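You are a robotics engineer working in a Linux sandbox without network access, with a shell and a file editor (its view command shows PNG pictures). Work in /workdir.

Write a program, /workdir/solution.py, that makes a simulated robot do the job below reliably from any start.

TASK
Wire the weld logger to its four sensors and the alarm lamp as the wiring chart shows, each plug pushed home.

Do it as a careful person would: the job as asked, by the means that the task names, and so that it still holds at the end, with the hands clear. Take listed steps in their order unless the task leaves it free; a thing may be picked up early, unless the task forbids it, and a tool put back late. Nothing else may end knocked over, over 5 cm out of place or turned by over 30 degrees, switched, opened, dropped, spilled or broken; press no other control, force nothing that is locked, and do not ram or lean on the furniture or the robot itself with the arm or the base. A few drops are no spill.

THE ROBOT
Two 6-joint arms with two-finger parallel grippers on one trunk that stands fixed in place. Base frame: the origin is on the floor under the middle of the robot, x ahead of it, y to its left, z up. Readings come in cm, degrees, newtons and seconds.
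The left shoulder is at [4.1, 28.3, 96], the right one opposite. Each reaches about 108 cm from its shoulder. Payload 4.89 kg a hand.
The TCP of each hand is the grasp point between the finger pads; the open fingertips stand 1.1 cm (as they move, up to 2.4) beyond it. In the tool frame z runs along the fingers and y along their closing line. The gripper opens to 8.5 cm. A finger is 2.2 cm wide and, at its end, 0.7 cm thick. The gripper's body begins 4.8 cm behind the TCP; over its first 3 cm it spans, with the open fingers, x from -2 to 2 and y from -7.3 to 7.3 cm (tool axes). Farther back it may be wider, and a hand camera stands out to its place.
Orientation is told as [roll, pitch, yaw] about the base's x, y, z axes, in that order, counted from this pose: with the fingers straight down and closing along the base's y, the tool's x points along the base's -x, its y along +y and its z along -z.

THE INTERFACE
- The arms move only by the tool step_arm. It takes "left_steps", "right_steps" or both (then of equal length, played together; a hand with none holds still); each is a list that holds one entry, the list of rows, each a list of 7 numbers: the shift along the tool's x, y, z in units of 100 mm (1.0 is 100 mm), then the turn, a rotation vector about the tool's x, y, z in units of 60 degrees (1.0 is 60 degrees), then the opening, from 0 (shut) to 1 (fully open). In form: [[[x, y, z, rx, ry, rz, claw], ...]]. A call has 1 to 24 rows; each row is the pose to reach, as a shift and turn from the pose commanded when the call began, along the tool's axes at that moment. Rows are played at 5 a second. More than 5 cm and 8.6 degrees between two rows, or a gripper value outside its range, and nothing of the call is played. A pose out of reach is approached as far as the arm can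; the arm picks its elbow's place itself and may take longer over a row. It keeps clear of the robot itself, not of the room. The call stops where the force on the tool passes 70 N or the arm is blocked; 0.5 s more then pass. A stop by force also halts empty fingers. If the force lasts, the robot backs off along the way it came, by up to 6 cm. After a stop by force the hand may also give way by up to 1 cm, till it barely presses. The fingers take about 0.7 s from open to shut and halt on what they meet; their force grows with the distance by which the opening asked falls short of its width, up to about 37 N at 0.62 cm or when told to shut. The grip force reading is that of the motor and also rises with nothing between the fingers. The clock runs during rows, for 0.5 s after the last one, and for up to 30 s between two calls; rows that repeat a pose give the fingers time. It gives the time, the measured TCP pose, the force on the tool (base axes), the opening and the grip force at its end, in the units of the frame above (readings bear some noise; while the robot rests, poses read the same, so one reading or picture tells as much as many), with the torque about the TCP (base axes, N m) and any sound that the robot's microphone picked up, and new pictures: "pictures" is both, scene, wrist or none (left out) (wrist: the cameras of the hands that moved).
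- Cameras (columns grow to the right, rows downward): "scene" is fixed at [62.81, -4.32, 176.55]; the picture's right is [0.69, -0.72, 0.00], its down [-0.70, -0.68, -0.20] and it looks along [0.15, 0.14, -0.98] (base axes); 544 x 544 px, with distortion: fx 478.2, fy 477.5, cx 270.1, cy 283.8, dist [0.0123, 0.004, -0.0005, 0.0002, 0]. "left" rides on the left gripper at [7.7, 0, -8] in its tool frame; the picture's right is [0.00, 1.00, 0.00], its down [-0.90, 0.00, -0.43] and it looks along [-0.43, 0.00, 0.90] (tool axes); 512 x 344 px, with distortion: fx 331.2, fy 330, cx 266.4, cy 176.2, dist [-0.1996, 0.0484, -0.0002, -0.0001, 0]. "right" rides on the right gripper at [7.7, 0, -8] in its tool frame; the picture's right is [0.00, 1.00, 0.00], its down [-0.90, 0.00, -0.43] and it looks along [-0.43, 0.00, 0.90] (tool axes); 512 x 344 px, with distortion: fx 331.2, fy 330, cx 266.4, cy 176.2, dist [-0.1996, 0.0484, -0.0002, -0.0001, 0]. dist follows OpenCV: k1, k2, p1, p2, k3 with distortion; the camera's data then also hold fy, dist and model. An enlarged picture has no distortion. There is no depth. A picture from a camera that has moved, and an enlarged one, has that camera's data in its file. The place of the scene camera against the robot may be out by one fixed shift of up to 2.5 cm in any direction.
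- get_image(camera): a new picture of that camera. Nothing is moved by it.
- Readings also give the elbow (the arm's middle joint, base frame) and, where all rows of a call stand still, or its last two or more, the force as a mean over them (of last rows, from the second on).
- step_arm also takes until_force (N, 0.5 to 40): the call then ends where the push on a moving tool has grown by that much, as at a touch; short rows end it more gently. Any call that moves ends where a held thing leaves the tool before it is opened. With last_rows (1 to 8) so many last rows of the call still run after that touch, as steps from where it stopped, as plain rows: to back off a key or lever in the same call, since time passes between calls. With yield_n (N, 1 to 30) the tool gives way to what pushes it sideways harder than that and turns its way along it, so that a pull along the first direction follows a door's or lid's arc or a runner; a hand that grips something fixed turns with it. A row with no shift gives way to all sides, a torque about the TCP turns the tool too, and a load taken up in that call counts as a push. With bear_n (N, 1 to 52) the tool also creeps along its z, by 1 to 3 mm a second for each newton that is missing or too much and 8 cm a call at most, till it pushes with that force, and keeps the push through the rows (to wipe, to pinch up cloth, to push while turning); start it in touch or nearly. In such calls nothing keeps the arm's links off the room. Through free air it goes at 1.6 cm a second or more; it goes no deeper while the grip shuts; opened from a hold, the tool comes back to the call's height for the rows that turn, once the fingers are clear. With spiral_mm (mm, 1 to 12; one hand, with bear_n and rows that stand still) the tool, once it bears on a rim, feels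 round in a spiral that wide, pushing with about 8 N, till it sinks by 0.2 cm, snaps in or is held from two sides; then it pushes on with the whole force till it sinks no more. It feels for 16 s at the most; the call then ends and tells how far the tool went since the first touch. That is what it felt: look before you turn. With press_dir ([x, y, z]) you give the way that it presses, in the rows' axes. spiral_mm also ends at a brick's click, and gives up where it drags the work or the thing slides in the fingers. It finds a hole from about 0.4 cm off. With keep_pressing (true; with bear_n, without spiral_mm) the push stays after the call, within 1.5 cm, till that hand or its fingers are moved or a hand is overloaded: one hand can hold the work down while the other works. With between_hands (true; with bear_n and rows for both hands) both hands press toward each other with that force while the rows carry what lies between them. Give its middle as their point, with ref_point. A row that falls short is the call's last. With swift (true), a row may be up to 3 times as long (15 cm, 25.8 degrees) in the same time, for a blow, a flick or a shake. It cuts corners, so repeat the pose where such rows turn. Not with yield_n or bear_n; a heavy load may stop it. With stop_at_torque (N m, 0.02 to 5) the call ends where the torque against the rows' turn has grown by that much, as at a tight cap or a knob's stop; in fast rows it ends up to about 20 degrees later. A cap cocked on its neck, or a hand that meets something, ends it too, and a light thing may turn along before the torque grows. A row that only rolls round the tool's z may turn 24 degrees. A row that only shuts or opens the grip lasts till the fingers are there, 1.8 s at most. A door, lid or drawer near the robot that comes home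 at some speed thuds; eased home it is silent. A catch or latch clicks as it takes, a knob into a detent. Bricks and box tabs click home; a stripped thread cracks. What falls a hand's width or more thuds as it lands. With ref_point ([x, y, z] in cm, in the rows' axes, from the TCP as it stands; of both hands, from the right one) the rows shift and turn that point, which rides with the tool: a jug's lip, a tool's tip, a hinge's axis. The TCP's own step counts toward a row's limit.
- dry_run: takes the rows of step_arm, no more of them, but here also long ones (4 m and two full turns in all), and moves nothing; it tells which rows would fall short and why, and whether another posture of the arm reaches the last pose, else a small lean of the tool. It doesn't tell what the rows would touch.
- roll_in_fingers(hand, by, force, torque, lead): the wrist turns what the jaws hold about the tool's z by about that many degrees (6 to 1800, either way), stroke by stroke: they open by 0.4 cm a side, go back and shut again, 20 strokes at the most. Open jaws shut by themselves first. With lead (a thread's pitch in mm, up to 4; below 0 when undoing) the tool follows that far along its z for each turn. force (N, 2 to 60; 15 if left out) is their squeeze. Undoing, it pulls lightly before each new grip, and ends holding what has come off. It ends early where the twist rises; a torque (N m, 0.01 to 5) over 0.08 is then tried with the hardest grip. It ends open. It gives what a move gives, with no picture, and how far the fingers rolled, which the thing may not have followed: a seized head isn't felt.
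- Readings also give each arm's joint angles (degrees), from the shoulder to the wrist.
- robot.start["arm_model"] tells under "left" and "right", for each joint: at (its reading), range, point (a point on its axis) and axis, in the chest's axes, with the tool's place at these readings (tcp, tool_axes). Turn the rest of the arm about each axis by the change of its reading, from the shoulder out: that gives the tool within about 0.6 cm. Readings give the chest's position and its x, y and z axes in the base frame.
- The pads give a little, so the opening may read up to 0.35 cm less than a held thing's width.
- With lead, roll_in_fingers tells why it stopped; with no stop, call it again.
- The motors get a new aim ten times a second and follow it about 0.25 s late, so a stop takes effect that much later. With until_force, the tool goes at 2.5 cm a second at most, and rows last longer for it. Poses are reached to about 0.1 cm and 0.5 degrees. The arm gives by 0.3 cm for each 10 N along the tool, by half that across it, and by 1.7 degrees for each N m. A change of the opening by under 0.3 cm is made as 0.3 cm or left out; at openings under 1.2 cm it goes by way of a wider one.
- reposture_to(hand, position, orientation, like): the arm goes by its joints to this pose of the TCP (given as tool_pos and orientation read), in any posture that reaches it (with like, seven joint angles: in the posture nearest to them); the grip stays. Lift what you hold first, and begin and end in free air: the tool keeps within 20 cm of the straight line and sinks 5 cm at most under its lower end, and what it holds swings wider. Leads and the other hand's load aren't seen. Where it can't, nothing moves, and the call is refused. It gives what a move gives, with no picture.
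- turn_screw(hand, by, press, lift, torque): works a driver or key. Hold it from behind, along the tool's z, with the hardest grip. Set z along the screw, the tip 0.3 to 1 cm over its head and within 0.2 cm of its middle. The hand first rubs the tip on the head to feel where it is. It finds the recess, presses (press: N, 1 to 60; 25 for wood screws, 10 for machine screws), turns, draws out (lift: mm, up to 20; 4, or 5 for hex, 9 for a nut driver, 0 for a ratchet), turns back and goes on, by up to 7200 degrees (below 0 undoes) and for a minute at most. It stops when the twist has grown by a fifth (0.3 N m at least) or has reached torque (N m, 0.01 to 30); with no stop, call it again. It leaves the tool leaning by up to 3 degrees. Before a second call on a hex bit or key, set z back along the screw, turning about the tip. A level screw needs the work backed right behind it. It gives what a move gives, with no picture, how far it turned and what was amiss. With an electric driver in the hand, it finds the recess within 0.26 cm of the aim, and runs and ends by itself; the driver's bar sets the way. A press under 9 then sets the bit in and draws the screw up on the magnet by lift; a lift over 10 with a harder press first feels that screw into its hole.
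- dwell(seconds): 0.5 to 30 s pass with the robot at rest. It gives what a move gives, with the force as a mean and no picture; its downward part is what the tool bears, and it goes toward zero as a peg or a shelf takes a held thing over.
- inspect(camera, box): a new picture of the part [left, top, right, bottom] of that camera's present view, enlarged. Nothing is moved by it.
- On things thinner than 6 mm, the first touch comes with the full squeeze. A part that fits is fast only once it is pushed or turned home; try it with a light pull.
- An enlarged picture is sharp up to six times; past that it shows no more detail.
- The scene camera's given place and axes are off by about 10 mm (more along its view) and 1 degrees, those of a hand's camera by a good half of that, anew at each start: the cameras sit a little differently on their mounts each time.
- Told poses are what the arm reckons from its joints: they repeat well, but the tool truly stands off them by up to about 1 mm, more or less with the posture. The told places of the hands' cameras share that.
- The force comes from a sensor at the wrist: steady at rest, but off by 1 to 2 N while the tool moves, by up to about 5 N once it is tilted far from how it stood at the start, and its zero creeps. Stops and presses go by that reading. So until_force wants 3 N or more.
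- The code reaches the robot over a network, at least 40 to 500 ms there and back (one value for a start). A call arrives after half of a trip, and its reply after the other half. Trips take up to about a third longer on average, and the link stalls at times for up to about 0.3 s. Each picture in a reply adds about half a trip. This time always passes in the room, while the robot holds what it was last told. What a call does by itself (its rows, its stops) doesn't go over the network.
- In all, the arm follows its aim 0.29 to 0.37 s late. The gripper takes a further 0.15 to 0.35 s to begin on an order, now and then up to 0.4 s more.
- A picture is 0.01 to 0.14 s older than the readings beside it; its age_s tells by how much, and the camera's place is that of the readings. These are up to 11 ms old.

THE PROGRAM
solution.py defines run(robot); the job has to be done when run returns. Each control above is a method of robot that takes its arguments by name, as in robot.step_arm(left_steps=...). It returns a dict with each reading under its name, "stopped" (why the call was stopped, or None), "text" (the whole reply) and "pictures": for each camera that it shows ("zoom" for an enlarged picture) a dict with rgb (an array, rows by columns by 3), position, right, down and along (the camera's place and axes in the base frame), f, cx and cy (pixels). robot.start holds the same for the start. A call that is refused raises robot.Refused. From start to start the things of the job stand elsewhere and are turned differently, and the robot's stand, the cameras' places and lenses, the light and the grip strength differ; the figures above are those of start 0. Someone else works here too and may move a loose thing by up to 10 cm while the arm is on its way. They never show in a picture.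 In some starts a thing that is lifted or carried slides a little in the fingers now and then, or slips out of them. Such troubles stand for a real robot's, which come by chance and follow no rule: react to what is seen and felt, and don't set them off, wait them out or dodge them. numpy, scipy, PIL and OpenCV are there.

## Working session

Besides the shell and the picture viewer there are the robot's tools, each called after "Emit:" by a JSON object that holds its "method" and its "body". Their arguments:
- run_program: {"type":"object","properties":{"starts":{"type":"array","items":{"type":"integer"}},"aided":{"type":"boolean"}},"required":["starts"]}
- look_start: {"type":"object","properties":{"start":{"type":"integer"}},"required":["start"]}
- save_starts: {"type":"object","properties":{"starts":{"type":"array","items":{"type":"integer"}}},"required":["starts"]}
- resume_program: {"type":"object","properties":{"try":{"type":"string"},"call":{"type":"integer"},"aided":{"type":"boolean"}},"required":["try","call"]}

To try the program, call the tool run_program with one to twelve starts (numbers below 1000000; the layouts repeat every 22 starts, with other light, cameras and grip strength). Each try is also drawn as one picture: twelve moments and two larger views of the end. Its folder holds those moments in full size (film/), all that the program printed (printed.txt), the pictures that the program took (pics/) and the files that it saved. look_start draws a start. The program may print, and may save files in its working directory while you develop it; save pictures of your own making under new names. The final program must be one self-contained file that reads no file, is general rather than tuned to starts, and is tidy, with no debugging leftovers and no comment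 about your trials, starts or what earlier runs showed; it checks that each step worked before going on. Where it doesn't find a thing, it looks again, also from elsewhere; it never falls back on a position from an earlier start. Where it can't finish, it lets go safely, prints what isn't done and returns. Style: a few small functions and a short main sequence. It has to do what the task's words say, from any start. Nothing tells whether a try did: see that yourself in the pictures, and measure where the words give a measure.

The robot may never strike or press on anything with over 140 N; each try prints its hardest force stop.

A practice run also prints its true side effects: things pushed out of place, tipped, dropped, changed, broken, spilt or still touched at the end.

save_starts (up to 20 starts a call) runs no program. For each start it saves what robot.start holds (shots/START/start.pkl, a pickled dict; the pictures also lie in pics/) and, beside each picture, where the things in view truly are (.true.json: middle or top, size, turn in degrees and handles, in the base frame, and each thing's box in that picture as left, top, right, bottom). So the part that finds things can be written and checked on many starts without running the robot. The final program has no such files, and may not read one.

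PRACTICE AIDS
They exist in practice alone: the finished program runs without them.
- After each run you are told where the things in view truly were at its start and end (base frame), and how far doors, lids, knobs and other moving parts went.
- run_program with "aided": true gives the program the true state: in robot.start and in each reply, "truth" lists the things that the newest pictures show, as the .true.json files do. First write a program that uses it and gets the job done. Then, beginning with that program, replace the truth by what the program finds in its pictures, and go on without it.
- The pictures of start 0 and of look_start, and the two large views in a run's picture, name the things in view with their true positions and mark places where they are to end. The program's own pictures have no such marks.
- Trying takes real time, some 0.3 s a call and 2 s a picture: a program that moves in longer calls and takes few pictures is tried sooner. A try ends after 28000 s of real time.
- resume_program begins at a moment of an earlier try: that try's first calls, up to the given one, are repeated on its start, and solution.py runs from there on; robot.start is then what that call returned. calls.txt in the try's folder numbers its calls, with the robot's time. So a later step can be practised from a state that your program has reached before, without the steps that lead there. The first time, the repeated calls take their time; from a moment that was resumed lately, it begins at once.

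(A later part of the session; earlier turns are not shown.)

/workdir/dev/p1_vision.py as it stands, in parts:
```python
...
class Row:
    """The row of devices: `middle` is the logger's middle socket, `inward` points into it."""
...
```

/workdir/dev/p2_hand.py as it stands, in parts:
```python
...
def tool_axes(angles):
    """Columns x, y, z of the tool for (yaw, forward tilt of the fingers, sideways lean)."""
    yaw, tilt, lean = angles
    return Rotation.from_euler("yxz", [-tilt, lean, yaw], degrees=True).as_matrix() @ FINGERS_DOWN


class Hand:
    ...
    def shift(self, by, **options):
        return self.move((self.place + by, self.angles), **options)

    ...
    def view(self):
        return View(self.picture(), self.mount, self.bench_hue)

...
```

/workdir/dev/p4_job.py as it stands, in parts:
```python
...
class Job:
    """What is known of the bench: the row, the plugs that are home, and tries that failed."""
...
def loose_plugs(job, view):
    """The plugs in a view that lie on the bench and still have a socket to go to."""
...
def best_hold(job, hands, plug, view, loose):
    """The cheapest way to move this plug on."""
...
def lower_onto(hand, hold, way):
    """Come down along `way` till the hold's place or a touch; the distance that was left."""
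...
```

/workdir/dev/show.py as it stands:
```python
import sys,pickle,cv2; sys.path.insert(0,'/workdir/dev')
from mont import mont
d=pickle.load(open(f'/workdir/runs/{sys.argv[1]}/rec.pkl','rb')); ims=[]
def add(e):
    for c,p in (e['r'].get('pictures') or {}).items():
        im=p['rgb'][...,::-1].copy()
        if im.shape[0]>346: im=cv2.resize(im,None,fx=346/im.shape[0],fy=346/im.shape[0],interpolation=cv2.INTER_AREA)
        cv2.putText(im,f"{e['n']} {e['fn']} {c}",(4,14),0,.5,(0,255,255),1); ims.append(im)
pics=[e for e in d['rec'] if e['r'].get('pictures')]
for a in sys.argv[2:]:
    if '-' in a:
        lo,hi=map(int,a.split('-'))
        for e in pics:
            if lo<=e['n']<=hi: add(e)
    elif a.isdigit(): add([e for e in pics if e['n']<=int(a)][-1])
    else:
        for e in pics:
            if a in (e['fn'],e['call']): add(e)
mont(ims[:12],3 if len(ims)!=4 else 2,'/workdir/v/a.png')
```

View /workdir/v/a.png

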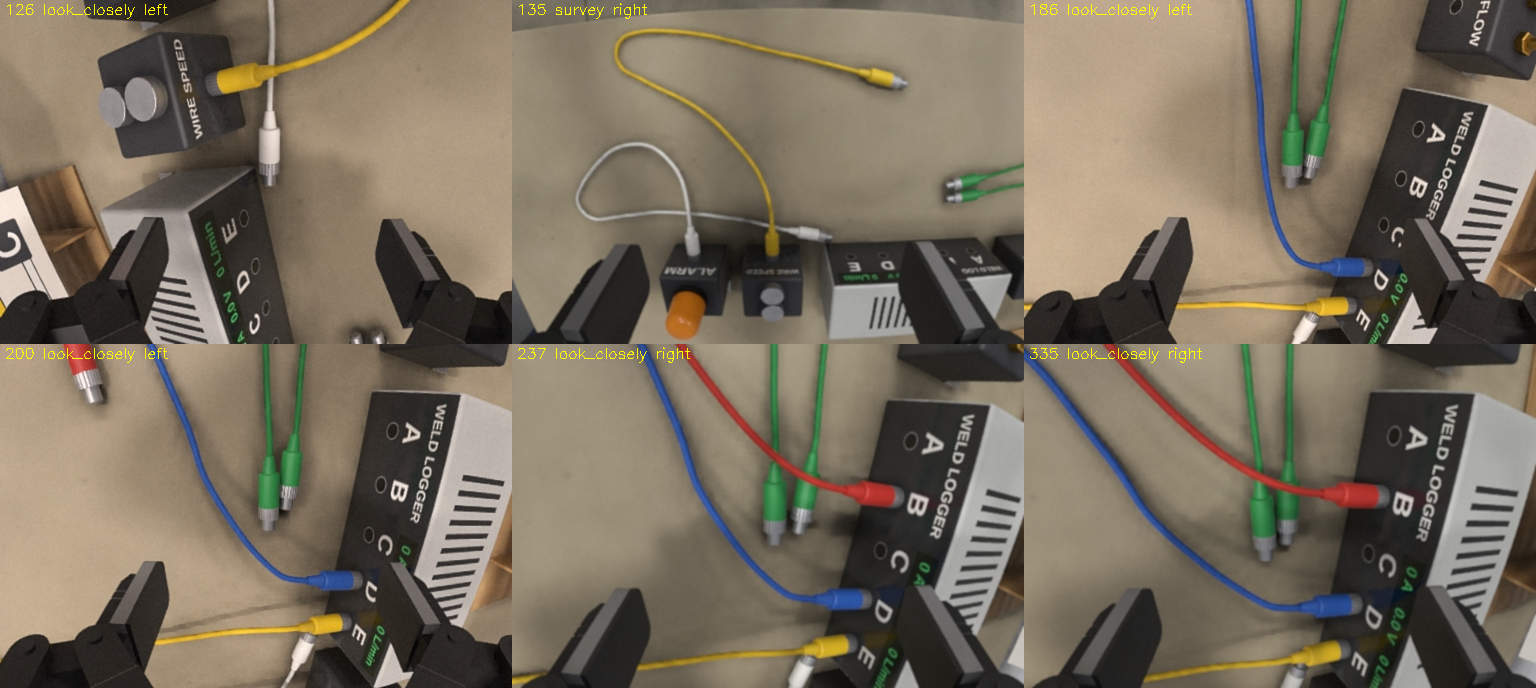

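```bash
cd /workdir; python3 dev/show.py 008_start4 166 171 174 175 184 210; sed -n '/^\[166\]/,/^\[188\]/p' runs/008_start4/log.txt | cut -c1-220;  python3 - <<'E'
import pickle
d=pickle.load(open('/workdir/runs/008_start4/rec.pkl','rb'))
for e in d['rec'][168:175]: r=e['r']; print(e['n'],r['left_tool_pos'],r['left_orientation'],r['left_force'],r['left_joint angles'],r['stopped'], [l for l in r['text'].splitlines() if not l.startswith(('left_','right_','chest','t:','left joints'))])
E
cat > dev/resume.py <<'E'

import pickle
np.set_printoptions(precision=2, suppress=True, linewidth=200)
def restore(robot, run):
    d = pickle.load(open(f'/workdir/runs/{run}/rec.pkl', 'rb'))
    for k in ('arm_model', 'chest position'): robot.start.setdefault(k, d['start'][k])
    job = Job(robot); job.row = Row(*d['row'])
    for h in job.hands: h.mount = d['mounts'][h.side]; h.bench_hue = d['hues'][h.side]
    return job
def tr(h, c): return [(t['centre'], t['tilt']) for t in h.reply.get('truth', []) if t['name'] == c + ' plug']
E
cat > dev/ex5.py <<'E'
def run(robot):
    job=restore(robot,'008_start0'); h=job.hands[0]; job.home={'ALARM':'white','WIRE SPEED':'yellow'}
    v=h.view(); p=[p for p in loose_plugs(job,v) if p.colour=='white'][0]
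    hold=best_hold(job,[h],p,v,[]); print(hold.kind,hold.angles,p)
    way=tool_axes(hold.angles)[:,2]
    print(lower_onto(h,hold,way))
    h.shift(0,bear_n=5,settle=4,look=True); print(h.place,h.force,tr(h,'white'))
    for k in range(4):
        h.shift((hold.target-p.centre)*.4,step=.5,bear_n=5,look=True); print(h.place,h.force,h.reply['stopped'],tr(h,'white'))
    h.shift(-way*8,step=1,look=True); print(h.place,h.force,tr(h,'white'))
    h.shift(0,settle=10,look=True); print(h.place,h.force,tr(h,'white'))
E
cat dev/p1_vision.py dev/p2_hand.py dev/p3_plan.py dev/p4_job.py dev/resume.py dev/ex5.py > solution.py
```

```text
[166] survey: g(89.7,1.1,74.8,-75,0.46)  r(66.6,3.2,74.8,-92,0.55)  b(89.7,-6.8,74.8,-78,0.56) 
[166] choose: Hold(grasp l red [66.6  3.2] sc0.55 ang[-92.  12.   0.] w2.7 s-1.3 -> CURRENT c4.0)
[171] look_closely: Hold(grasp l red [66.6  3.4] sc0.59 ang[-92.  12.   0.] w2.7 s-1.3 -> CURRENT c3.7)
   [174] lower_onto step_arm stop=stopped in row 6 (left hand): the force on the tool changed by as much [] p=[66.45, 4.7, 77.69] f=[-1.3, 0.0, 0.4] w=2.65
[174] lower_onto: 1.03
[175] pick_up: None
[179] survey: g(89.8,1.1,74.8,-75,0.44)  r(66.5,3.2,74.8,-92,0.54)  b(89.8,-6.8,74.8,-77,0.57) 
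[179] choose: Hold(drag l red [66.5  3.2] sc0.54 ang[-92.   0. -28.] w1.2 s-0.0 -> [72.03  3.05 74.75] c4.1)
[184] look_closely: Hold(drag l red [66.6  3.4] sc0.49 ang[-93.   0. -28.] w1.2 s-0.0 -> [72.06  3.14 74.75] c4.1)
   [187] lower_onto step_arm stop=stopped in row 6 (left hand): the force on the tool changed by as much [] p=[68.29, 3.34, 78.18] f=[0.8, 1.5, 2.1] w=1.2
[187] lower_onto: 0.99
[188] drag: None
169 [73.88, 6.55, 103.02] [-0.4, 4.0, -0.2] [0.1, 0.9, 0.5] [17.0, 40.7, 0.0, 50.0, 86.9, 88.4, 16.7] None []
170 [66.59, 4.27, 94.02] [0.0, 0.1, -91.9] [-0.2, 0.6, 1.0] [21.1, 33.2, 0.0, 76.7, 109.8, 90.1, -70.7] None []
171 [66.62, 4.27, 87.7] [0.0, 0.1, -91.9] [-0.1, 0.7, 0.3] [21.1, 36.7, 0.0, 80.8, 117.5, 90.1, -70.7] None []
172 [66.41, 4.65, 79.71] [0.2, -11.9, -92.2] [-0.7, 0.1, 0.1] [16.9, 40.5, 0.0, 90.1, 133.8, 78.6, -75.0] None []
173 [66.42, 4.74, 78.25] [-0.2, -12.2, -92.2] [-0.5, -0.2, -0.3] [16.7, 41.8, 0.0, 90.3, 135.0, 78.2, -75.2] None []
174 [66.45, 4.7, 77.69] [-0.2, -12.2, -92.2] [-1.3, 0.0, 0.4] [16.7, 42.3, 0.0, 90.4, 135.6, 78.2, -75.2] stopped in row 6 (left hand): the force on the tool changed by as much as was asked; the commanded pose now lies on the row's line, as far along as the tool got ["stopped in row 6 (left hand): the force on the tool changed by as much as was asked; the commanded pose now lies on the row's line, as far along as the tool got"]
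175 [66.41, 4.72, 87.72] [-0.2, -12.2, -92.2] [-0.7, 0.0, -0.2] [16.7, 34.1, 0.0, 87.1, 124.1, 78.2, -75.2] None []
```

View /workdir/v/a.png

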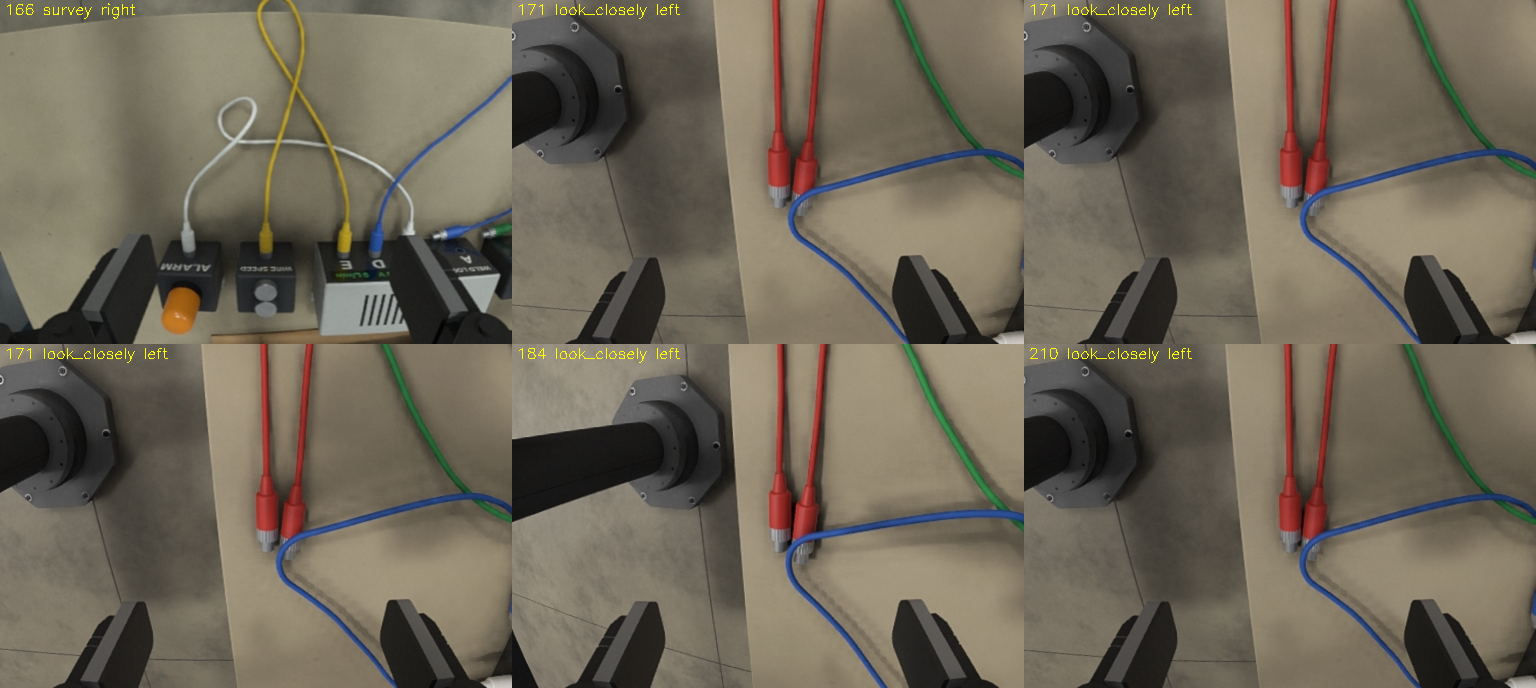

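Emit:
{"method": "resume_program", "body": {"try": "008_start0", "call": 126, "aided": true}}

```text
start 0: the program ran to its end; ended at 291 s after 11 calls; force stops 0; side effects: none; picture: runs/009_start0/film.png
truly, at the start (base frame, cm): red lead middle [69.3, 17.2, 74.3]; red plug middle [68.7, 0.6, 74.7], turned 17.0 degrees; red plug middle [72.6, 1.0, 74.7], turned 18.0 degrees; blue lead middle [73.8, 30.1, 74.4]; blue plug middle [69.0, 14.4, 74.7], turned 164.0 degrees; blue plug middle [73.6, 13.2, 74.8], turned -151.0 degrees; green lead middle [76.8, 19.2, 74.4]; green plug middle [78.6, 2.6, 74.7], turned -172.0 degrees; green plug middle [82.4, 3.6, 74.7], turned -169.0 degrees; yellow lead middle [66.8, -25.2, 74.3]; yellow plug middle [66.3, -8.6, 74.7], turned 5.0 degrees; yellow plug middle [70.3, -9.0, 74.7], turned 59.0 degrees; white lead middle [81.6, -33.9, 74.3]; white plug middle [78.9, -17.5, 74.7], turned 37.0 degrees; white plug middle [82.9, -17.4, 74.7], turned 18.0 degrees
truly, at the end (base frame, cm): red lead middle [64.4, 32.8, 74.7]; red plug middle [66.9, 14.6, 74.7], turned -155.0 degrees; red plug middle [84.2, 32.0, 77.6], turned 171.0 degrees; blue lead middle [73.2, 33.7, 74.8]; blue plug middle [66.8, 19.4, 74.7], turned 3.0 degrees; blue plug middle [84.2, 22.5, 77.5], turned -136.0 degrees; green lead middle [75.9, 18.7, 74.4]; green plug middle [77.4, 2.3, 74.8], turned 147.0 degrees; green plug middle [79.4, 2.7, 74.8], turned 27.0 degrees; yellow lead middle [66.2, -27.5, 74.8]; yellow plug middle [65.2, -9.8, 74.8], turned 101.0 degrees; yellow plug middle [84.2, -22.0, 77.6], turned 74.0 degrees; white lead middle [78.8, -36.2, 74.8]; white plug middle [84.2, -31.5, 77.6], turned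 -88.0 degrees; white plug middle [83.9, -17.3, 74.8], turned 25.0 degrees
drag [ 76.5   0.  -36. ] Plug(colour='white', centre=array([ 84.44, -16.8 ,  74.75]), axis=array([0.23, 0.97, 0.  ]), score=np.float32(0.8114343))
-0.32189537067008744
[ 83.18 -16.47  76.89] [-1.6  1.6  4.2] [([84.2, -31.5, 77.6], 90), ([84.7, -16.9, 74.7], 90)]
[ 81.38 -16.03  76.78] [-1.2  2.6  9.1] None [([84.2, -31.5, 77.6], 90), ([83.8, -16.7, 74.7], 90)]
[ 79.63 -15.64  75.95] [-0.6  2.4  4.5] None [([84.2, -31.5, 77.6], 90), ([83.9, -17.3, 74.8], 90)]
[ 78.23 -15.31  75.71] [ 4.7  1.2 11.5] None [([84.2, -31.5, 77.6], 90), ([83.9, -17.3, 74.8], 90)]
[ 76.55 -14.88  75.65] [10.1 -1.4 17.6] None [([84.2, -31.5, 77.6], 90), ([83.9, -17.3, 74.8], 90)]
[ 71.68 -13.8   81.09] [-0.1  0.8 -0.3] [([84.2, -31.5, 77.6], 90), ([83.9, -17.3, 74.8], 90)]
[ 71.69 -13.8   81.09] [-0.2  0.9 -0.1] [([84.2, -31.5, 77.6], 90), ([83.9, -17.3, 74.8], 90)]
```

```bash
cd /workdir && ls && ls dev runs && wc -l dev/*.py && cat dev/p1_vision.py
```

```text
dev
pics
runs
shots
solution.py
start0
v
dev:
base.py
build.sh
cal0.py
cal1.py
cam.py
col0.py
col1.py
dbg.py
ex1.py
ex2.py
ex3.py
ex4.py
ex5.py
kin.py
mont.py
p1_vision.py
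p2_hand.py
p3_plan.py
p4_job.py
resume.py
show.py
t_cal2.py
t_det.py
wrap.txt

runs:
002_start1
004_start0
005_start0
005_start11
005_start17
005_start19
005_start20
005_start4
006_start0
007_start0
008_start0
008_start4
009_start0
   28 dev/base.py
   31 dev/cal0.py
   63 dev/cal1.py
   25 dev/cam.py
   20 dev/col0.py
   13 dev/col1.py
   50 dev/dbg.py
   15 dev/ex1.py
   15 dev/ex2.py
   54 dev/ex3.py
   72 dev/ex4.py
   11 dev/ex5.py
   16 dev/kin.py
   13 dev/mont.py
  293 dev/p1_vision.py
   94 dev/p2_hand.py
  102 dev/p3_plan.py
  252 dev/p4_job.py
   10 dev/resume.py
   19 dev/show.py
   34 dev/t_cal2.py
   26 dev/t_det.py
 1256 total
"""Wire the weld logger to its sensors and the alarm lamp. Lengths in cm, angles in degrees."""
from collections import namedtuple
from itertools import product

import cv2
import numpy as np
from scipy import ndimage
from scipy.optimize import least_squares
from scipy.spatial.transform import Rotation

# The wiring chart: lead, device, input of the logger.
CHART = [("green", "GAS FLOW", "A"), ("red", "CURRENT", "B"), ("blue", "VOLTAGE", "D"),
         ("white", "ALARM", "C"), ("yellow", "WIRE SPEED", "E")]

# The row of devices: each socket's distance to the left of the logger's middle.
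SOCKETS = {"CURRENT": 36.5, "VOLTAGE": 27.0, "GAS FLOW": 17.5, "A": 8.0, "B": 4.0, "C": 0.0,
           "D": -4.0, "E": -8.0, "WIRE SPEED": -17.5, "ALARM": -27.0}
BENCH_DEPTH = 28.0
BENCH_Z, SOCKET_Z, RING_RADIUS = 74.0, 77.53, 0.57

# A plug, along its axis from its middle: boot, coloured barrel, metal nut, metal nose.
TAIL, SHOULDER, NUT, NOSE, TIP = -2.8, -1.6, 0.93, 1.9, 2.8
RADIUS, NOSE_RADIUS = 0.75, 0.45

# Hues as (log red/green, log blue/green), counted from the hue of the bench top.
HUES = {"red": (0.8, 0.11), "blue": (-0.4, 0.66), "green": (-0.72, -0.29),
        "yellow": (0.09, -0.82), "grey": (-0.07, 0.16)}

UP = np.array([0.0, 0.0, 1.0])
Plug = namedtuple("Plug", "colour centre axis score")


def unit(v):
    return v / np.linalg.norm(v, axis=-1, keepdims=True)


def heading(yaw, rise=0.0):
    yaw, rise = np.broadcast_arrays(np.radians(yaw), np.radians(rise))
    return np.stack([np.cos(yaw) * np.cos(rise), np.sin(yaw) * np.cos(rise), np.sin(rise)], -1)


def yaw_of(v):
    return np.degrees(np.arctan2(v[1], v[0]))


def ramp(x, low, high):
    return np.clip((x - low) / (high - low), 0, 1)


def grid(*ranges):
    return np.stack(np.meshgrid(*ranges, indexing="ij"), -1).reshape(-1, len(ranges))


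# ---------------------------------------------------------------- pictures

class View:
    """A picture with its camera. `mount` corrects the camera's told place and axes."""

    def __init__(self, picture, mount=np.zeros(6), bench_hue=None):
        self.picture, self.bench_hue, self.layers = picture, bench_hue, {}
        told = np.array([picture["right"], picture["down"], picture["along"]], float)
        self.origin = picture["position"] + mount[:3] @ told
        self.axes = Rotation.from_rotvec(mount[3:], degrees=True).as_matrix() @ told
        self.focal = np.array([picture["f"], picture.get("fy", picture["f"])])
        self.middle = np.array([picture["cx"], picture["cy"]])
        self.dist = picture.get("dist", np.zeros(5))

    def project(self, points):
        q = (points - self.origin) @ self.axes.T
        x, y = np.clip(np.moveaxis(q[..., :2] / np.maximum(q[..., 2:], 0.1), -1, 0), -1.5, 1.5)
        k1, k2, p1, p2, k3 = self.dist
        r = x * x + y * y
        gain = 1 + r * (k1 + r * (k2 + r * k3))
        bent = np.stack([x * gain + 2 * p1 * x * y + p2 * (r + 2 * x * x),
                         y * gain + 2 * p2 * x * y + p1 * (r + 2 * y * y)], -1)
        return bent * self.focal + self.middle

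    def sees(self, points, margin=8):
        pixel, size = self.project(points), np.array(self.picture["rgb"].shape[1::-1])
        return ((pixel > margin) & (pixel < size - margin)).all(-1)

    def sample(self, name, points, outside=0.0):
        """The values of a layer where the points appear."""
        pixel = self.project(points)
        return ndimage.map_coordinates(self.layer(name), [pixel[..., 1], pixel[..., 0]],
                                       order=1, cval=outside)

    def layer(self, name):
        if name not in self.layers:
            self.layers[name] = self.make_layer(name).astype(np.float32)
        return self.layers[name]

    def make_layer(self, name):
        rgb = self.picture["rgb"].astype(np.float32)
        if name == "light":
            return np.log(rgb.mean(2) + 15)
        if name in ("redness", "blueness"):
            log = np.log(cv2.GaussianBlur(rgb, (0, 0), 0.8) + 8)
            return log[..., 0 if name == "redness" else 2] - log[..., 1]
        hue = np.dstack([self.layer("redness"), self.layer("blueness")]) - self.bench_hue
        if name == "bench":
            return ramp(np.linalg.norm(hue, axis=2), 0.11, 0.05)
        if name == "shine":
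            weight = self.layer("bench") ** 2 + 1e-4
            blur = lambda image: ndimage.uniform_filter(ndimage.uniform_filter(image, 41), 41)
            return self.layer("light") - blur(weight * self.layer("light")) / blur(weight)
        if name == "clutter":
            return np.max([self.layer(n) for n in ("red", "blue", "green", "yellow", "metal")], 0)
        if name == "metal":
            return self.layer("grey") * ramp(self.layer("shine"), -0.8, -0.55)
        if name == "white":
            return self.layer("grey") * ramp(self.layer("shine"), -0.1, 0.12)
        share = hue @ HUES[name] / np.dot(HUES[name], HUES[name])
        astray = np.abs(hue @ unit(np.array([HUES[name][1], -HUES[name][0]])))
        if name == "grey":
            return ramp(share, 0.2, 0.75) * ramp(share, 2.6, 1.9) * ramp(astray, 0.16, 0.08)
        return ramp(share, 0.3, 0.75) * ramp(astray / np.maximum(share, 0.3), 0.45, 0.3)


# ---------------------------------------------------------------- the row of sockets

class Row:
    """The row of devices: `middle` is the logger's middle socket, `inward` points into it."""

    def __init__(self, x, y, yaw):
        self.pose, self.middle = np.array([x, y, yaw]), np.array([x, y, SOCKET_Z])
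        self.yaw, self.inward, self.left = yaw, heading(yaw), heading(yaw + 90)

    def socket(self, name):
        return self.middle + SOCKETS[name] * self.left

    def point(self, before, left, z):
        return self.middle - before * self.inward + left * self.left + (z - SOCKET_Z) * UP

    def local(self, points):
        """Distance before the front faces, distance to the left, height."""
        d = points - self.middle
        return -d @ self.inward, d @ self.left, points[..., 2]


def ring_score(view, centres, left, spokes=16):
    """How well a socket's thin bright ring shows round each centre."""
    ridges = []
    for angle in np.arange(spokes) * 2 * np.pi / spokes:
        spoke = RING_RADIUS * (np.cos(angle) * left + np.sin(angle) * UP)
        inner, ring, outer = (view.sample("light", centres + k * spoke, 9) for k in (0.55, 1, 1.45))
        ridges.append(np.minimum(ring - np.maximum(inner, outer), 0.5))
    return np.sort(ridges, 0)[:spokes * 3 // 4].mean(0)


def guess_row(views):
    """The rough place of the row that puts the most sockets on rings, and its score."""
    xs, ys = np.arange(72, 102, 0.12), np.arange(-70, 70, 0.12)
    points = grid(xs, ys, [SOCKET_Z])
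    evidence = 0
    for view in views:
        score, seen = np.zeros(len(points)), view.sees(points)
        score[seen] = ring_score(view, points[seen], heading(90), 12)
        score = np.clip(score, 0, 0.12).reshape(len(xs), len(ys))
        evidence = evidence + ndimage.gaussian_filter(ndimage.maximum_filter(score, (9, 11)), 3)
    places, best = grid(np.arange(74, 100, 0.3), np.arange(-30, 25, 0.3)), (0, None)
    for yaw in np.arange(-10, 10.1, 1.0):
        spots = places[:, None] + np.outer(list(SOCKETS.values()), heading(yaw + 90)[:2])
        index = ((spots - (xs[0], ys[0])) / 0.12).T
        total = ndimage.map_coordinates(evidence, index, order=0).sum(0)
        if total.max() > best[0]:
            best = total.max(), Row(*places[total.argmax()], yaw)
    return best


def find_ring(view, guess, left, reach):
    """The centre of the ring near a guess, in the plane of the face, or None."""
    if not view.sees(guess, 12):
        return None
    for span, step, blur in ((reach, 0.06, 1), (0.09, 0.015, 1.5)):
        steps = np.arange(-span, span + 1e-6, step)
        centres = guess + grid(steps, steps) @ np.array([left, UP])
        score = ring_score(view, centres, left, 24).reshape(len(steps), -1)
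        score = ndimage.gaussian_filter(score, blur)
        guess = centres[score.argmax()]
    return guess if score.max() > 0.045 else None


def adjust(pictures, row, mounts, reach):
    """Fit the row's place and the hand cameras' mounts to the rings in (side, picture) pairs."""
    sightings = []
    for side, picture in pictures:
        view = View(picture, mounts[side])
        rings = {name: find_ring(view, row.socket(name), row.left, reach) for name in SOCKETS}
        rings = {name: ring for name, ring in rings.items() if ring is not None}
        if rings:
            points = np.array(list(rings.values()))
            scale = np.linalg.norm(points - view.origin, axis=1)[:, None] / view.focal
            sightings.append((side, picture, list(rings), view.project(points), scale))

    def unpack(x):
        return Row(*x[:3]), dict(zip(mounts, x[3:].reshape(-1, 6)))

    def misses(x):
        row, mounts = unpack(x)
        return np.vstack([np.zeros((0, 2))] + [
            (View(picture, mounts[side]).project(np.array([row.socket(n) for n in names])) - pixels)
            * scale for side, picture, names, pixels, scale in sightings])

    fit = least_squares(lambda x: np.r_[misses(x).ravel() / 0.04, x[3:] / 1.0],
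                        np.concatenate([row.pose, *mounts.values()]), loss="soft_l1")
    return *unpack(fit.x), np.linalg.norm(misses(fit.x), axis=1)


# ---------------------------------------------------------------- plugs

def plug_probes():
    """Points (along, across, toward the camera) that a plug's parts cover or leave free."""
    def flanks(stations, across):
        return [(s, side * t, 0) for s in stations for t in across for side in (-1, 1)]

    def arcs(stations):
        return [(s, RADIUS * np.sin(a), RADIUS * np.cos(a)) for s in stations for a in (-0.7, 0, 0.7)]

    barrel, nut, near = (-1.3, -0.6, 0.1, 0.7), (1.3, 1.65), np.array([0.07, 0.22])
    return [np.array(points) for points in (
        flanks(barrel, RADIUS - near) + arcs([-1.2, -0.4, *(NUT - near)]) + flanks([-2, -2.6], [0.15]),
        flanks(nut, RADIUS - near) + arcs(NUT + near) + flanks(TIP - near, [0.1, 0.35]),
        flanks(barrel, RADIUS + near) + flanks([-2.3, -2.8], [0.68]),
        flanks(nut, RADIUS + near) + flanks([2.6], NOSE_RADIUS + near) + flanks(TIP + near, [0.1, 0.3]))]


PROBES = plug_probes()


def plug_score(view, colour, centres, axes):
    """How well a plug of this colour shows at each pose, up to 1."""
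    sight = view.origin - centres
    across = unit(np.cross(sight, axes))
    frames = np.stack([axes, across, np.cross(axes, across)], 1)
    body, head, by_body, by_head = (centres[:, None] + probes @ frames for probes in PROBES)
    rim = -np.sign((sight * axes).sum(1))[:, None, None] * NOSE_RADIUS * 0.85 * frames[:, None, 2]
    head[:, -8:] += rim
    by_head[:, -8:] += rim
    body, by_body = view.sample(colour, body).mean(1), view.sample(colour, by_body).mean(1)
    head, by_head = view.sample("metal", head).mean(1), view.sample("metal", by_head).mean(1)
    return (body - 0.7 * by_body).clip(0) * (0.3 + 0.7 * (head - 0.7 * by_head))


def fit_plug(views, colour, centre, yaw, spans=(0.6, 0.6, 0, 12, 0), rounds=5):
    """Refine a plug's pose (x, y, z, yaw, rise) by a shrinking search over the given spans."""
    pose, spans = np.r_[centre, yaw, 0.0], np.array(spans, float)
    steps = np.linspace(-1, 1, 5 if np.count_nonzero(spans) <= 3 else 3)
    offsets = grid(*(steps if span else [0] for span in spans)) * spans
    for k in range(rounds):
        poses = pose + offsets * (0.5 if len(steps) == 5 else 0.75) ** k
        axes = heading(poses[:, 3], poses[:, 4])
        score = np.mean([plug_score(view, colour, poses[:, :3], axes) for view in views], 0)
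        pose = poses[score.argmax()]
    return Plug(colour, pose[:3], heading(*pose[3:]), score.max())


def distinct(plugs):
    """The best of the plugs that stand for the same one."""
    kept = []
    for plug in sorted(plugs, key=lambda p: -p.score):
        if all(axis_gap(plug, other) > 1.0 for other in kept):
            kept.append(plug)
    return kept


def axis_gap(a, b):
    along = np.linspace(-1.3, 1.7, 7)[:, None]
    ends = (a.centre + along * a.axis)[:, None] - (b.centre + along * b.axis)
    return np.linalg.norm(ends[..., :2], axis=2).min()


def find_plugs(view, colour, row):
    """The plugs of one colour that lie on the bench before the devices."""
    befores, lefts = np.arange(0.4, BENCH_DEPTH + 1, 0.2), np.arange(-60, 70, 0.2)
    spots = grid(befores, lefts)
    points = row.point(spots[:, :1], spots[:, 1:], BENCH_Z + RADIUS)
    cover = view.sample(colour, points).reshape(len(befores), -1) > 0.5
    depth = ndimage.distance_transform_edt(cover).ravel() * 0.2
    found, turns = [], grid([-0.8, 0, 0.8], np.arange(0, 360, 15))
    for _ in range(14):
        if depth.max() < 0.55:
            break
        seed = points[depth.argmax()]
        depth[np.linalg.norm(points - seed, axis=1) < 1.1] = 0
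        axes = heading(turns[:, 1])
        centres = seed + turns[:, :1] * axes
        score = plug_score(view, colour, centres, axes)
        ahead = axes @ axes[score.argmax()] > 0
        for k in (score.argmax(), np.where(ahead, -1, score).argmax()):
            if score[k] > 0.15:
                found.append(fit_plug([view], colour, centres[k], turns[k, 1]))
    return distinct(p for p in found if p.score > 0.3)
```

```bash
cd /workdir && cat dev/p2_hand.py dev/p3_plan.py
```

```text
# ---------------------------------------------------------------- hands

FINGERS_DOWN = np.diag([-1.0, 1.0, -1.0])
FULL_OPENING, FINGERTIP, FINGER_HALF_WIDTH = 8.5, 2.4, 1.1
TCP_TO_WRIST, WRIST_OFFSET, ARM_LENGTH = 24.2, 10.0, 79.5


def tool_axes(angles):
    """Columns x, y, z of the tool for (yaw, forward tilt of the fingers, sideways lean)."""
    yaw, tilt, lean = angles
    return Rotation.from_euler("yxz", [-tilt, lean, yaw], degrees=True).as_matrix() @ FINGERS_DOWN


class Hand:
    """One arm with its gripper and camera."""

    def __init__(self, robot, side):
        self.robot, self.side, self.sign = robot, side, 1 if side == "left" else -1
        self.mount, self.bench_hue, self.opening = np.zeros(6), None, FULL_OPENING
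        self.angles, self.heard = np.zeros(3), ""
        self.read(robot.start)

    def read(self, reply):
        self.reply = reply
        self.heard += "".join(line for line in reply["text"].splitlines() if "heard" in line)
        self.place = np.array(reply[self.side + "_tool_pos"], float)
        self.force = np.array(reply[self.side + "_force"], float)
        self.width = reply[self.side + "_width"]
        turn = Rotation.from_euler("xyz", reply[self.side + "_orientation"], degrees=True)
        self.axes = turn.as_matrix() @ FINGERS_DOWN
        pitch, lean, yaw = turn.as_euler("yxz", degrees=True)
        yaw += 360 * round((self.angles[0] - yaw) / 360)
        self.angles = np.array([yaw, -pitch, lean])

    def play(self, poses, **options):
        """One call: a row for each (place, angles)."""
        rows = []
        for place, angles in poses:
            turn = Rotation.from_matrix(self.axes.T @ tool_axes(angles)).as_rotvec(degrees=True)
            shift = (place - self.place) @ self.axes
            rows.append([*(shift / 10).tolist(), *(turn / 60).tolist(), self.opening / FULL_OPENING])
        self.angles = poses[-1][1]
        self.read(self.robot.step_arm(**{self.side + "_steps": [rows]}, **options))
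        return not self.reply["stopped"]

    def move(self, *stops, step=4.0, settle=1, look=False, **options):
        """Go in straight lines through (place, angles) stops; False if the arm was stopped."""
        poses, last = [], np.r_[self.place, self.angles]
        for place, angles in stops:
            goal = np.r_[place, angles]
            count = max(np.linalg.norm((goal - last)[:3]) / step, np.abs(goal - last)[3:].sum() / 7.5)
            poses += [np.split(pose, 2) for pose in np.linspace(last, goal, int(count) + 2)[1:]]
            last = goal
        poses += poses[-1:] * settle
        for first in range(0, len(poses), 24):
            shown = {"pictures": "wrist"} if look and first + 24 >= len(poses) else {}
            if not self.play(poses[first:first + 24], **shown, **options):
                return False
        return True

    def shift(self, by, **options):
        return self.move((self.place + by, self.angles), **options)

    def grip(self, opening):
        self.opening = float(opening)
        self.shift(0, settle=5)

    def reach_to_spare(self, place, angles):
        """By how much the arm could reach farther than this pose with its elbow still bent."""
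        shoulder = np.add(self.robot.start["chest position"],
                          self.robot.start["arm_model"][self.side]["point"][0])
        fingers = tool_axes(angles)[:, 2]
        wrist = place - fingers * TCP_TO_WRIST - shoulder
        wrist -= unit(np.cross(fingers, np.cross(UP, wrist))) * WRIST_OFFSET
        return ARM_LENGTH - np.linalg.norm(wrist)

    def wrist_yaw(self, yaw):
        """The yaw nearest to the given one that the wrist allows."""
        return self.sign * np.clip((self.sign * yaw + 192) % 360 - 192, -165, 140)

    def picture(self):
        shown = self.reply.get("pictures") or {}
        if self.side not in shown or self.reply is self.robot.start:
            shown = self.robot.get_image(camera=self.side)["pictures"]
        return shown[self.side]

    def view(self):
        return View(self.picture(), self.mount, self.bench_hue)

    def look_from(self, place, angles, **options):
        self.move((place, angles), settle=2, look=True, **options)
        return self.view()


# ---------------------------------------------------------------- planning

TILT = 12.0
Hold = namedtuple("Hold", "cost kind hand plug place angles opening target")


def gripper_points(opening):
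    """Points on the outside of the fingers, their links, the body and the camera (tool frame)."""
    gap = opening / 2
    outline = np.array([(1.1, gap + 0.7, 2.4), (1.2, gap + 1.4, 1.6), (1.3, gap + 1.6, -1.2),
                        (1.5, gap + 3.25, -2.6), (2.0, 4.9 + gap / 2, -5.0),
                        (2.0, 6.25 + gap / 4, -7.3), (3.8, 3.8, -9.0)])
    outline = np.vstack([outline, (outline[1:] + outline[:-1]) / 2, (1.1, gap + 0.2, 2.4)])
    sides = grid([-1, 0, 1], [-1, 1], [1])
    camera = grid([5.5, 7.7, 9.9], [-2, 0, 2], [-6])
    return np.vstack([(outline[:, None] * sides).reshape(-1, 3), camera])


def device_clearance(row, points):
    before, left, z = row.local(points)
    top = BENCH_Z + np.where(np.abs(left) < 12, 9.0, 8.0)
    beside = np.maximum(left - 40.5, -31.5 - left)
    housings = np.max([before, z - top, beside], 0)
    fittings = np.max([before + 1.2, z - BENCH_Z - 14, beside, 13 - np.abs(left)], 0)
    return min(housings.min(), fittings.min())


def plug_spine(plug):
    return plug.centre + np.linspace(-1.8, 2.2, 6)[:, None] * plug.axis


def crowding(row, place, angles, opening, others):
    """A cost for how near the gripper comes to the devices and to the spines of other plugs."""
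    points = place + gripper_points(opening) @ tool_axes(angles).T
    if device_clearance(row, points) < 0.3:
        return np.inf
    gap = np.linalg.norm(points[:, None] - others, axis=2).min(initial=9) - RADIUS
    return 12 * max(0.25 - gap, 0)


def clutter(view, row, plug, along, across):
    """The share of a strip beside a plug that leads and other plugs cover."""
    spots = grid(np.linspace(along - 1.2, along + 1.2, 9), np.linspace(*across, 5))
    points = plug.centre - 0.15 * UP + spots @ np.array([plug.axis, np.cross(UP, plug.axis)])
    return (view.sample("clutter", points) * (row.local(points)[0] < BENCH_DEPTH - 0.3)).mean()


def overlaid(view, plug, low, high):
    """How much of a stretch of a plug another lead covers."""
    points = plug.centre + 0.7 * UP + np.arange(low, high, 0.15)[:, None] * plug.axis
    own = {plug.colour, "white"}
    return max(view.sample(colour, points).sum() * 0.15 for colour, _, _ in CHART if colour not in own)


def seat_pose(row, socket, held, rise=0.0):
    """The tool's pose that puts a plug home whose middle is at `held` in the tool frame."""
    angles = np.array([row.yaw, TILT - rise, 0.0])
    return row.socket(socket) - NOSE * row.inward - tool_axes(angles) @ held, angles


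def grasp_options(hand, view, row, plug, others, sockets):
    """Ways to take a plug from above: to plug it in or, failing that, to lay it elsewhere."""
    angles = np.array([hand.wrist_yaw(yaw_of(plug.axis)), TILT, 0.0])
    skew = np.degrees(np.arccos(min(heading(angles[0]) @ plug.axis, 1)))
    axes, across = tool_axes(angles), np.cross(UP, plug.axis)
    height = FINGERTIP * -axes[2, 2] + FINGER_HALF_WIDTH * -axes[2, 0] + 0.08
    pads = (height - RADIUS) / axes[2, 2] * axes[:, 2]
    if skew > 16 or hand.reach_to_spare(plug.centre + pads + 4 * UP, angles) < 0:
        return
    spare = {name: hand.reach_to_spare(*seat_pose(row, name, [-0.3, 0, 1.9])) for name in sockets}
    targets = [(cost + max(3 - spare[name], 0) / 4, name) for name, cost in sockets.items()
               if spare[name] > 0]
    for along, left, right in product((-0.9, -0.3, 0.3, 1.1, 1.9), (1.1, 1.55), (1.1, 1.55)):
        place = plug.centre + along * plug.axis + (left - right) / 2 * across + pads
        cost = crowding(row, place, angles, left + right, others) + skew / 10
        cost += 0.4 * abs(along + 0.3) + 0.3 * (3.1 - left - right)
        cost += 8 * overlaid(view, plug, along - 1.2, along + 1.2)
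        for side, inner in ((1, left), (-1, right)):
            cost += 5 * clutter(view, row, plug, along, (side * 0.98, side * (inner + 0.1)))
            cost += 2 * clutter(view, row, plug, along, (side * inner, side * (inner + 0.8)))
        extra, target = min(targets) if targets and along < 0.5 else (3.0, None)
        yield Hold(cost + extra, "grasp", hand, plug, place, angles, left + right, target)


def drag_options(hand, view, row, plug, others):
    """Ways to hook a plug from above between leaning, half shut fingers and draw it aside."""
    opening = 1.2
    above = np.sqrt(RADIUS ** 2 - (opening / 2) ** 2)
    for flip, lean in product((0, 180), (-36, -28, -20, 20, 28, 36)):
        angles = np.array([hand.wrist_yaw(yaw_of(plug.axis) + flip), 0.0, lean])
        fingers = tool_axes(angles)[:, 2]
        place = plug.centre - fingers * (FINGERTIP + above)
        goal = plug.centre - unit(fingers * (1, 1, 0)) * 5.5
        if abs(heading(angles[0]) @ plug.axis) < 0.995 or hand.reach_to_spare(place + 3 * UP, angles) < 0:
            continue
        before = row.local(np.array([plug.centre, goal]))[0]
        cost = 4.0 + flip / 400 + abs(abs(lean) - 26) / 30 + crowding(row, place, angles, opening, others)
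        cost += max(6.5 - before[1], 0) + max(before[1] - max(BENCH_DEPTH - 6, before[0]), 0) * 2
        cost += 0.5 * max(3 - np.linalg.norm((others - goal)[:, :2], axis=1).min(initial=9), 0)
        yield Hold(cost + 4 * overlaid(view, plug, -1.2, 1.2), "drag", hand, plug, place, angles, opening, goal)
```

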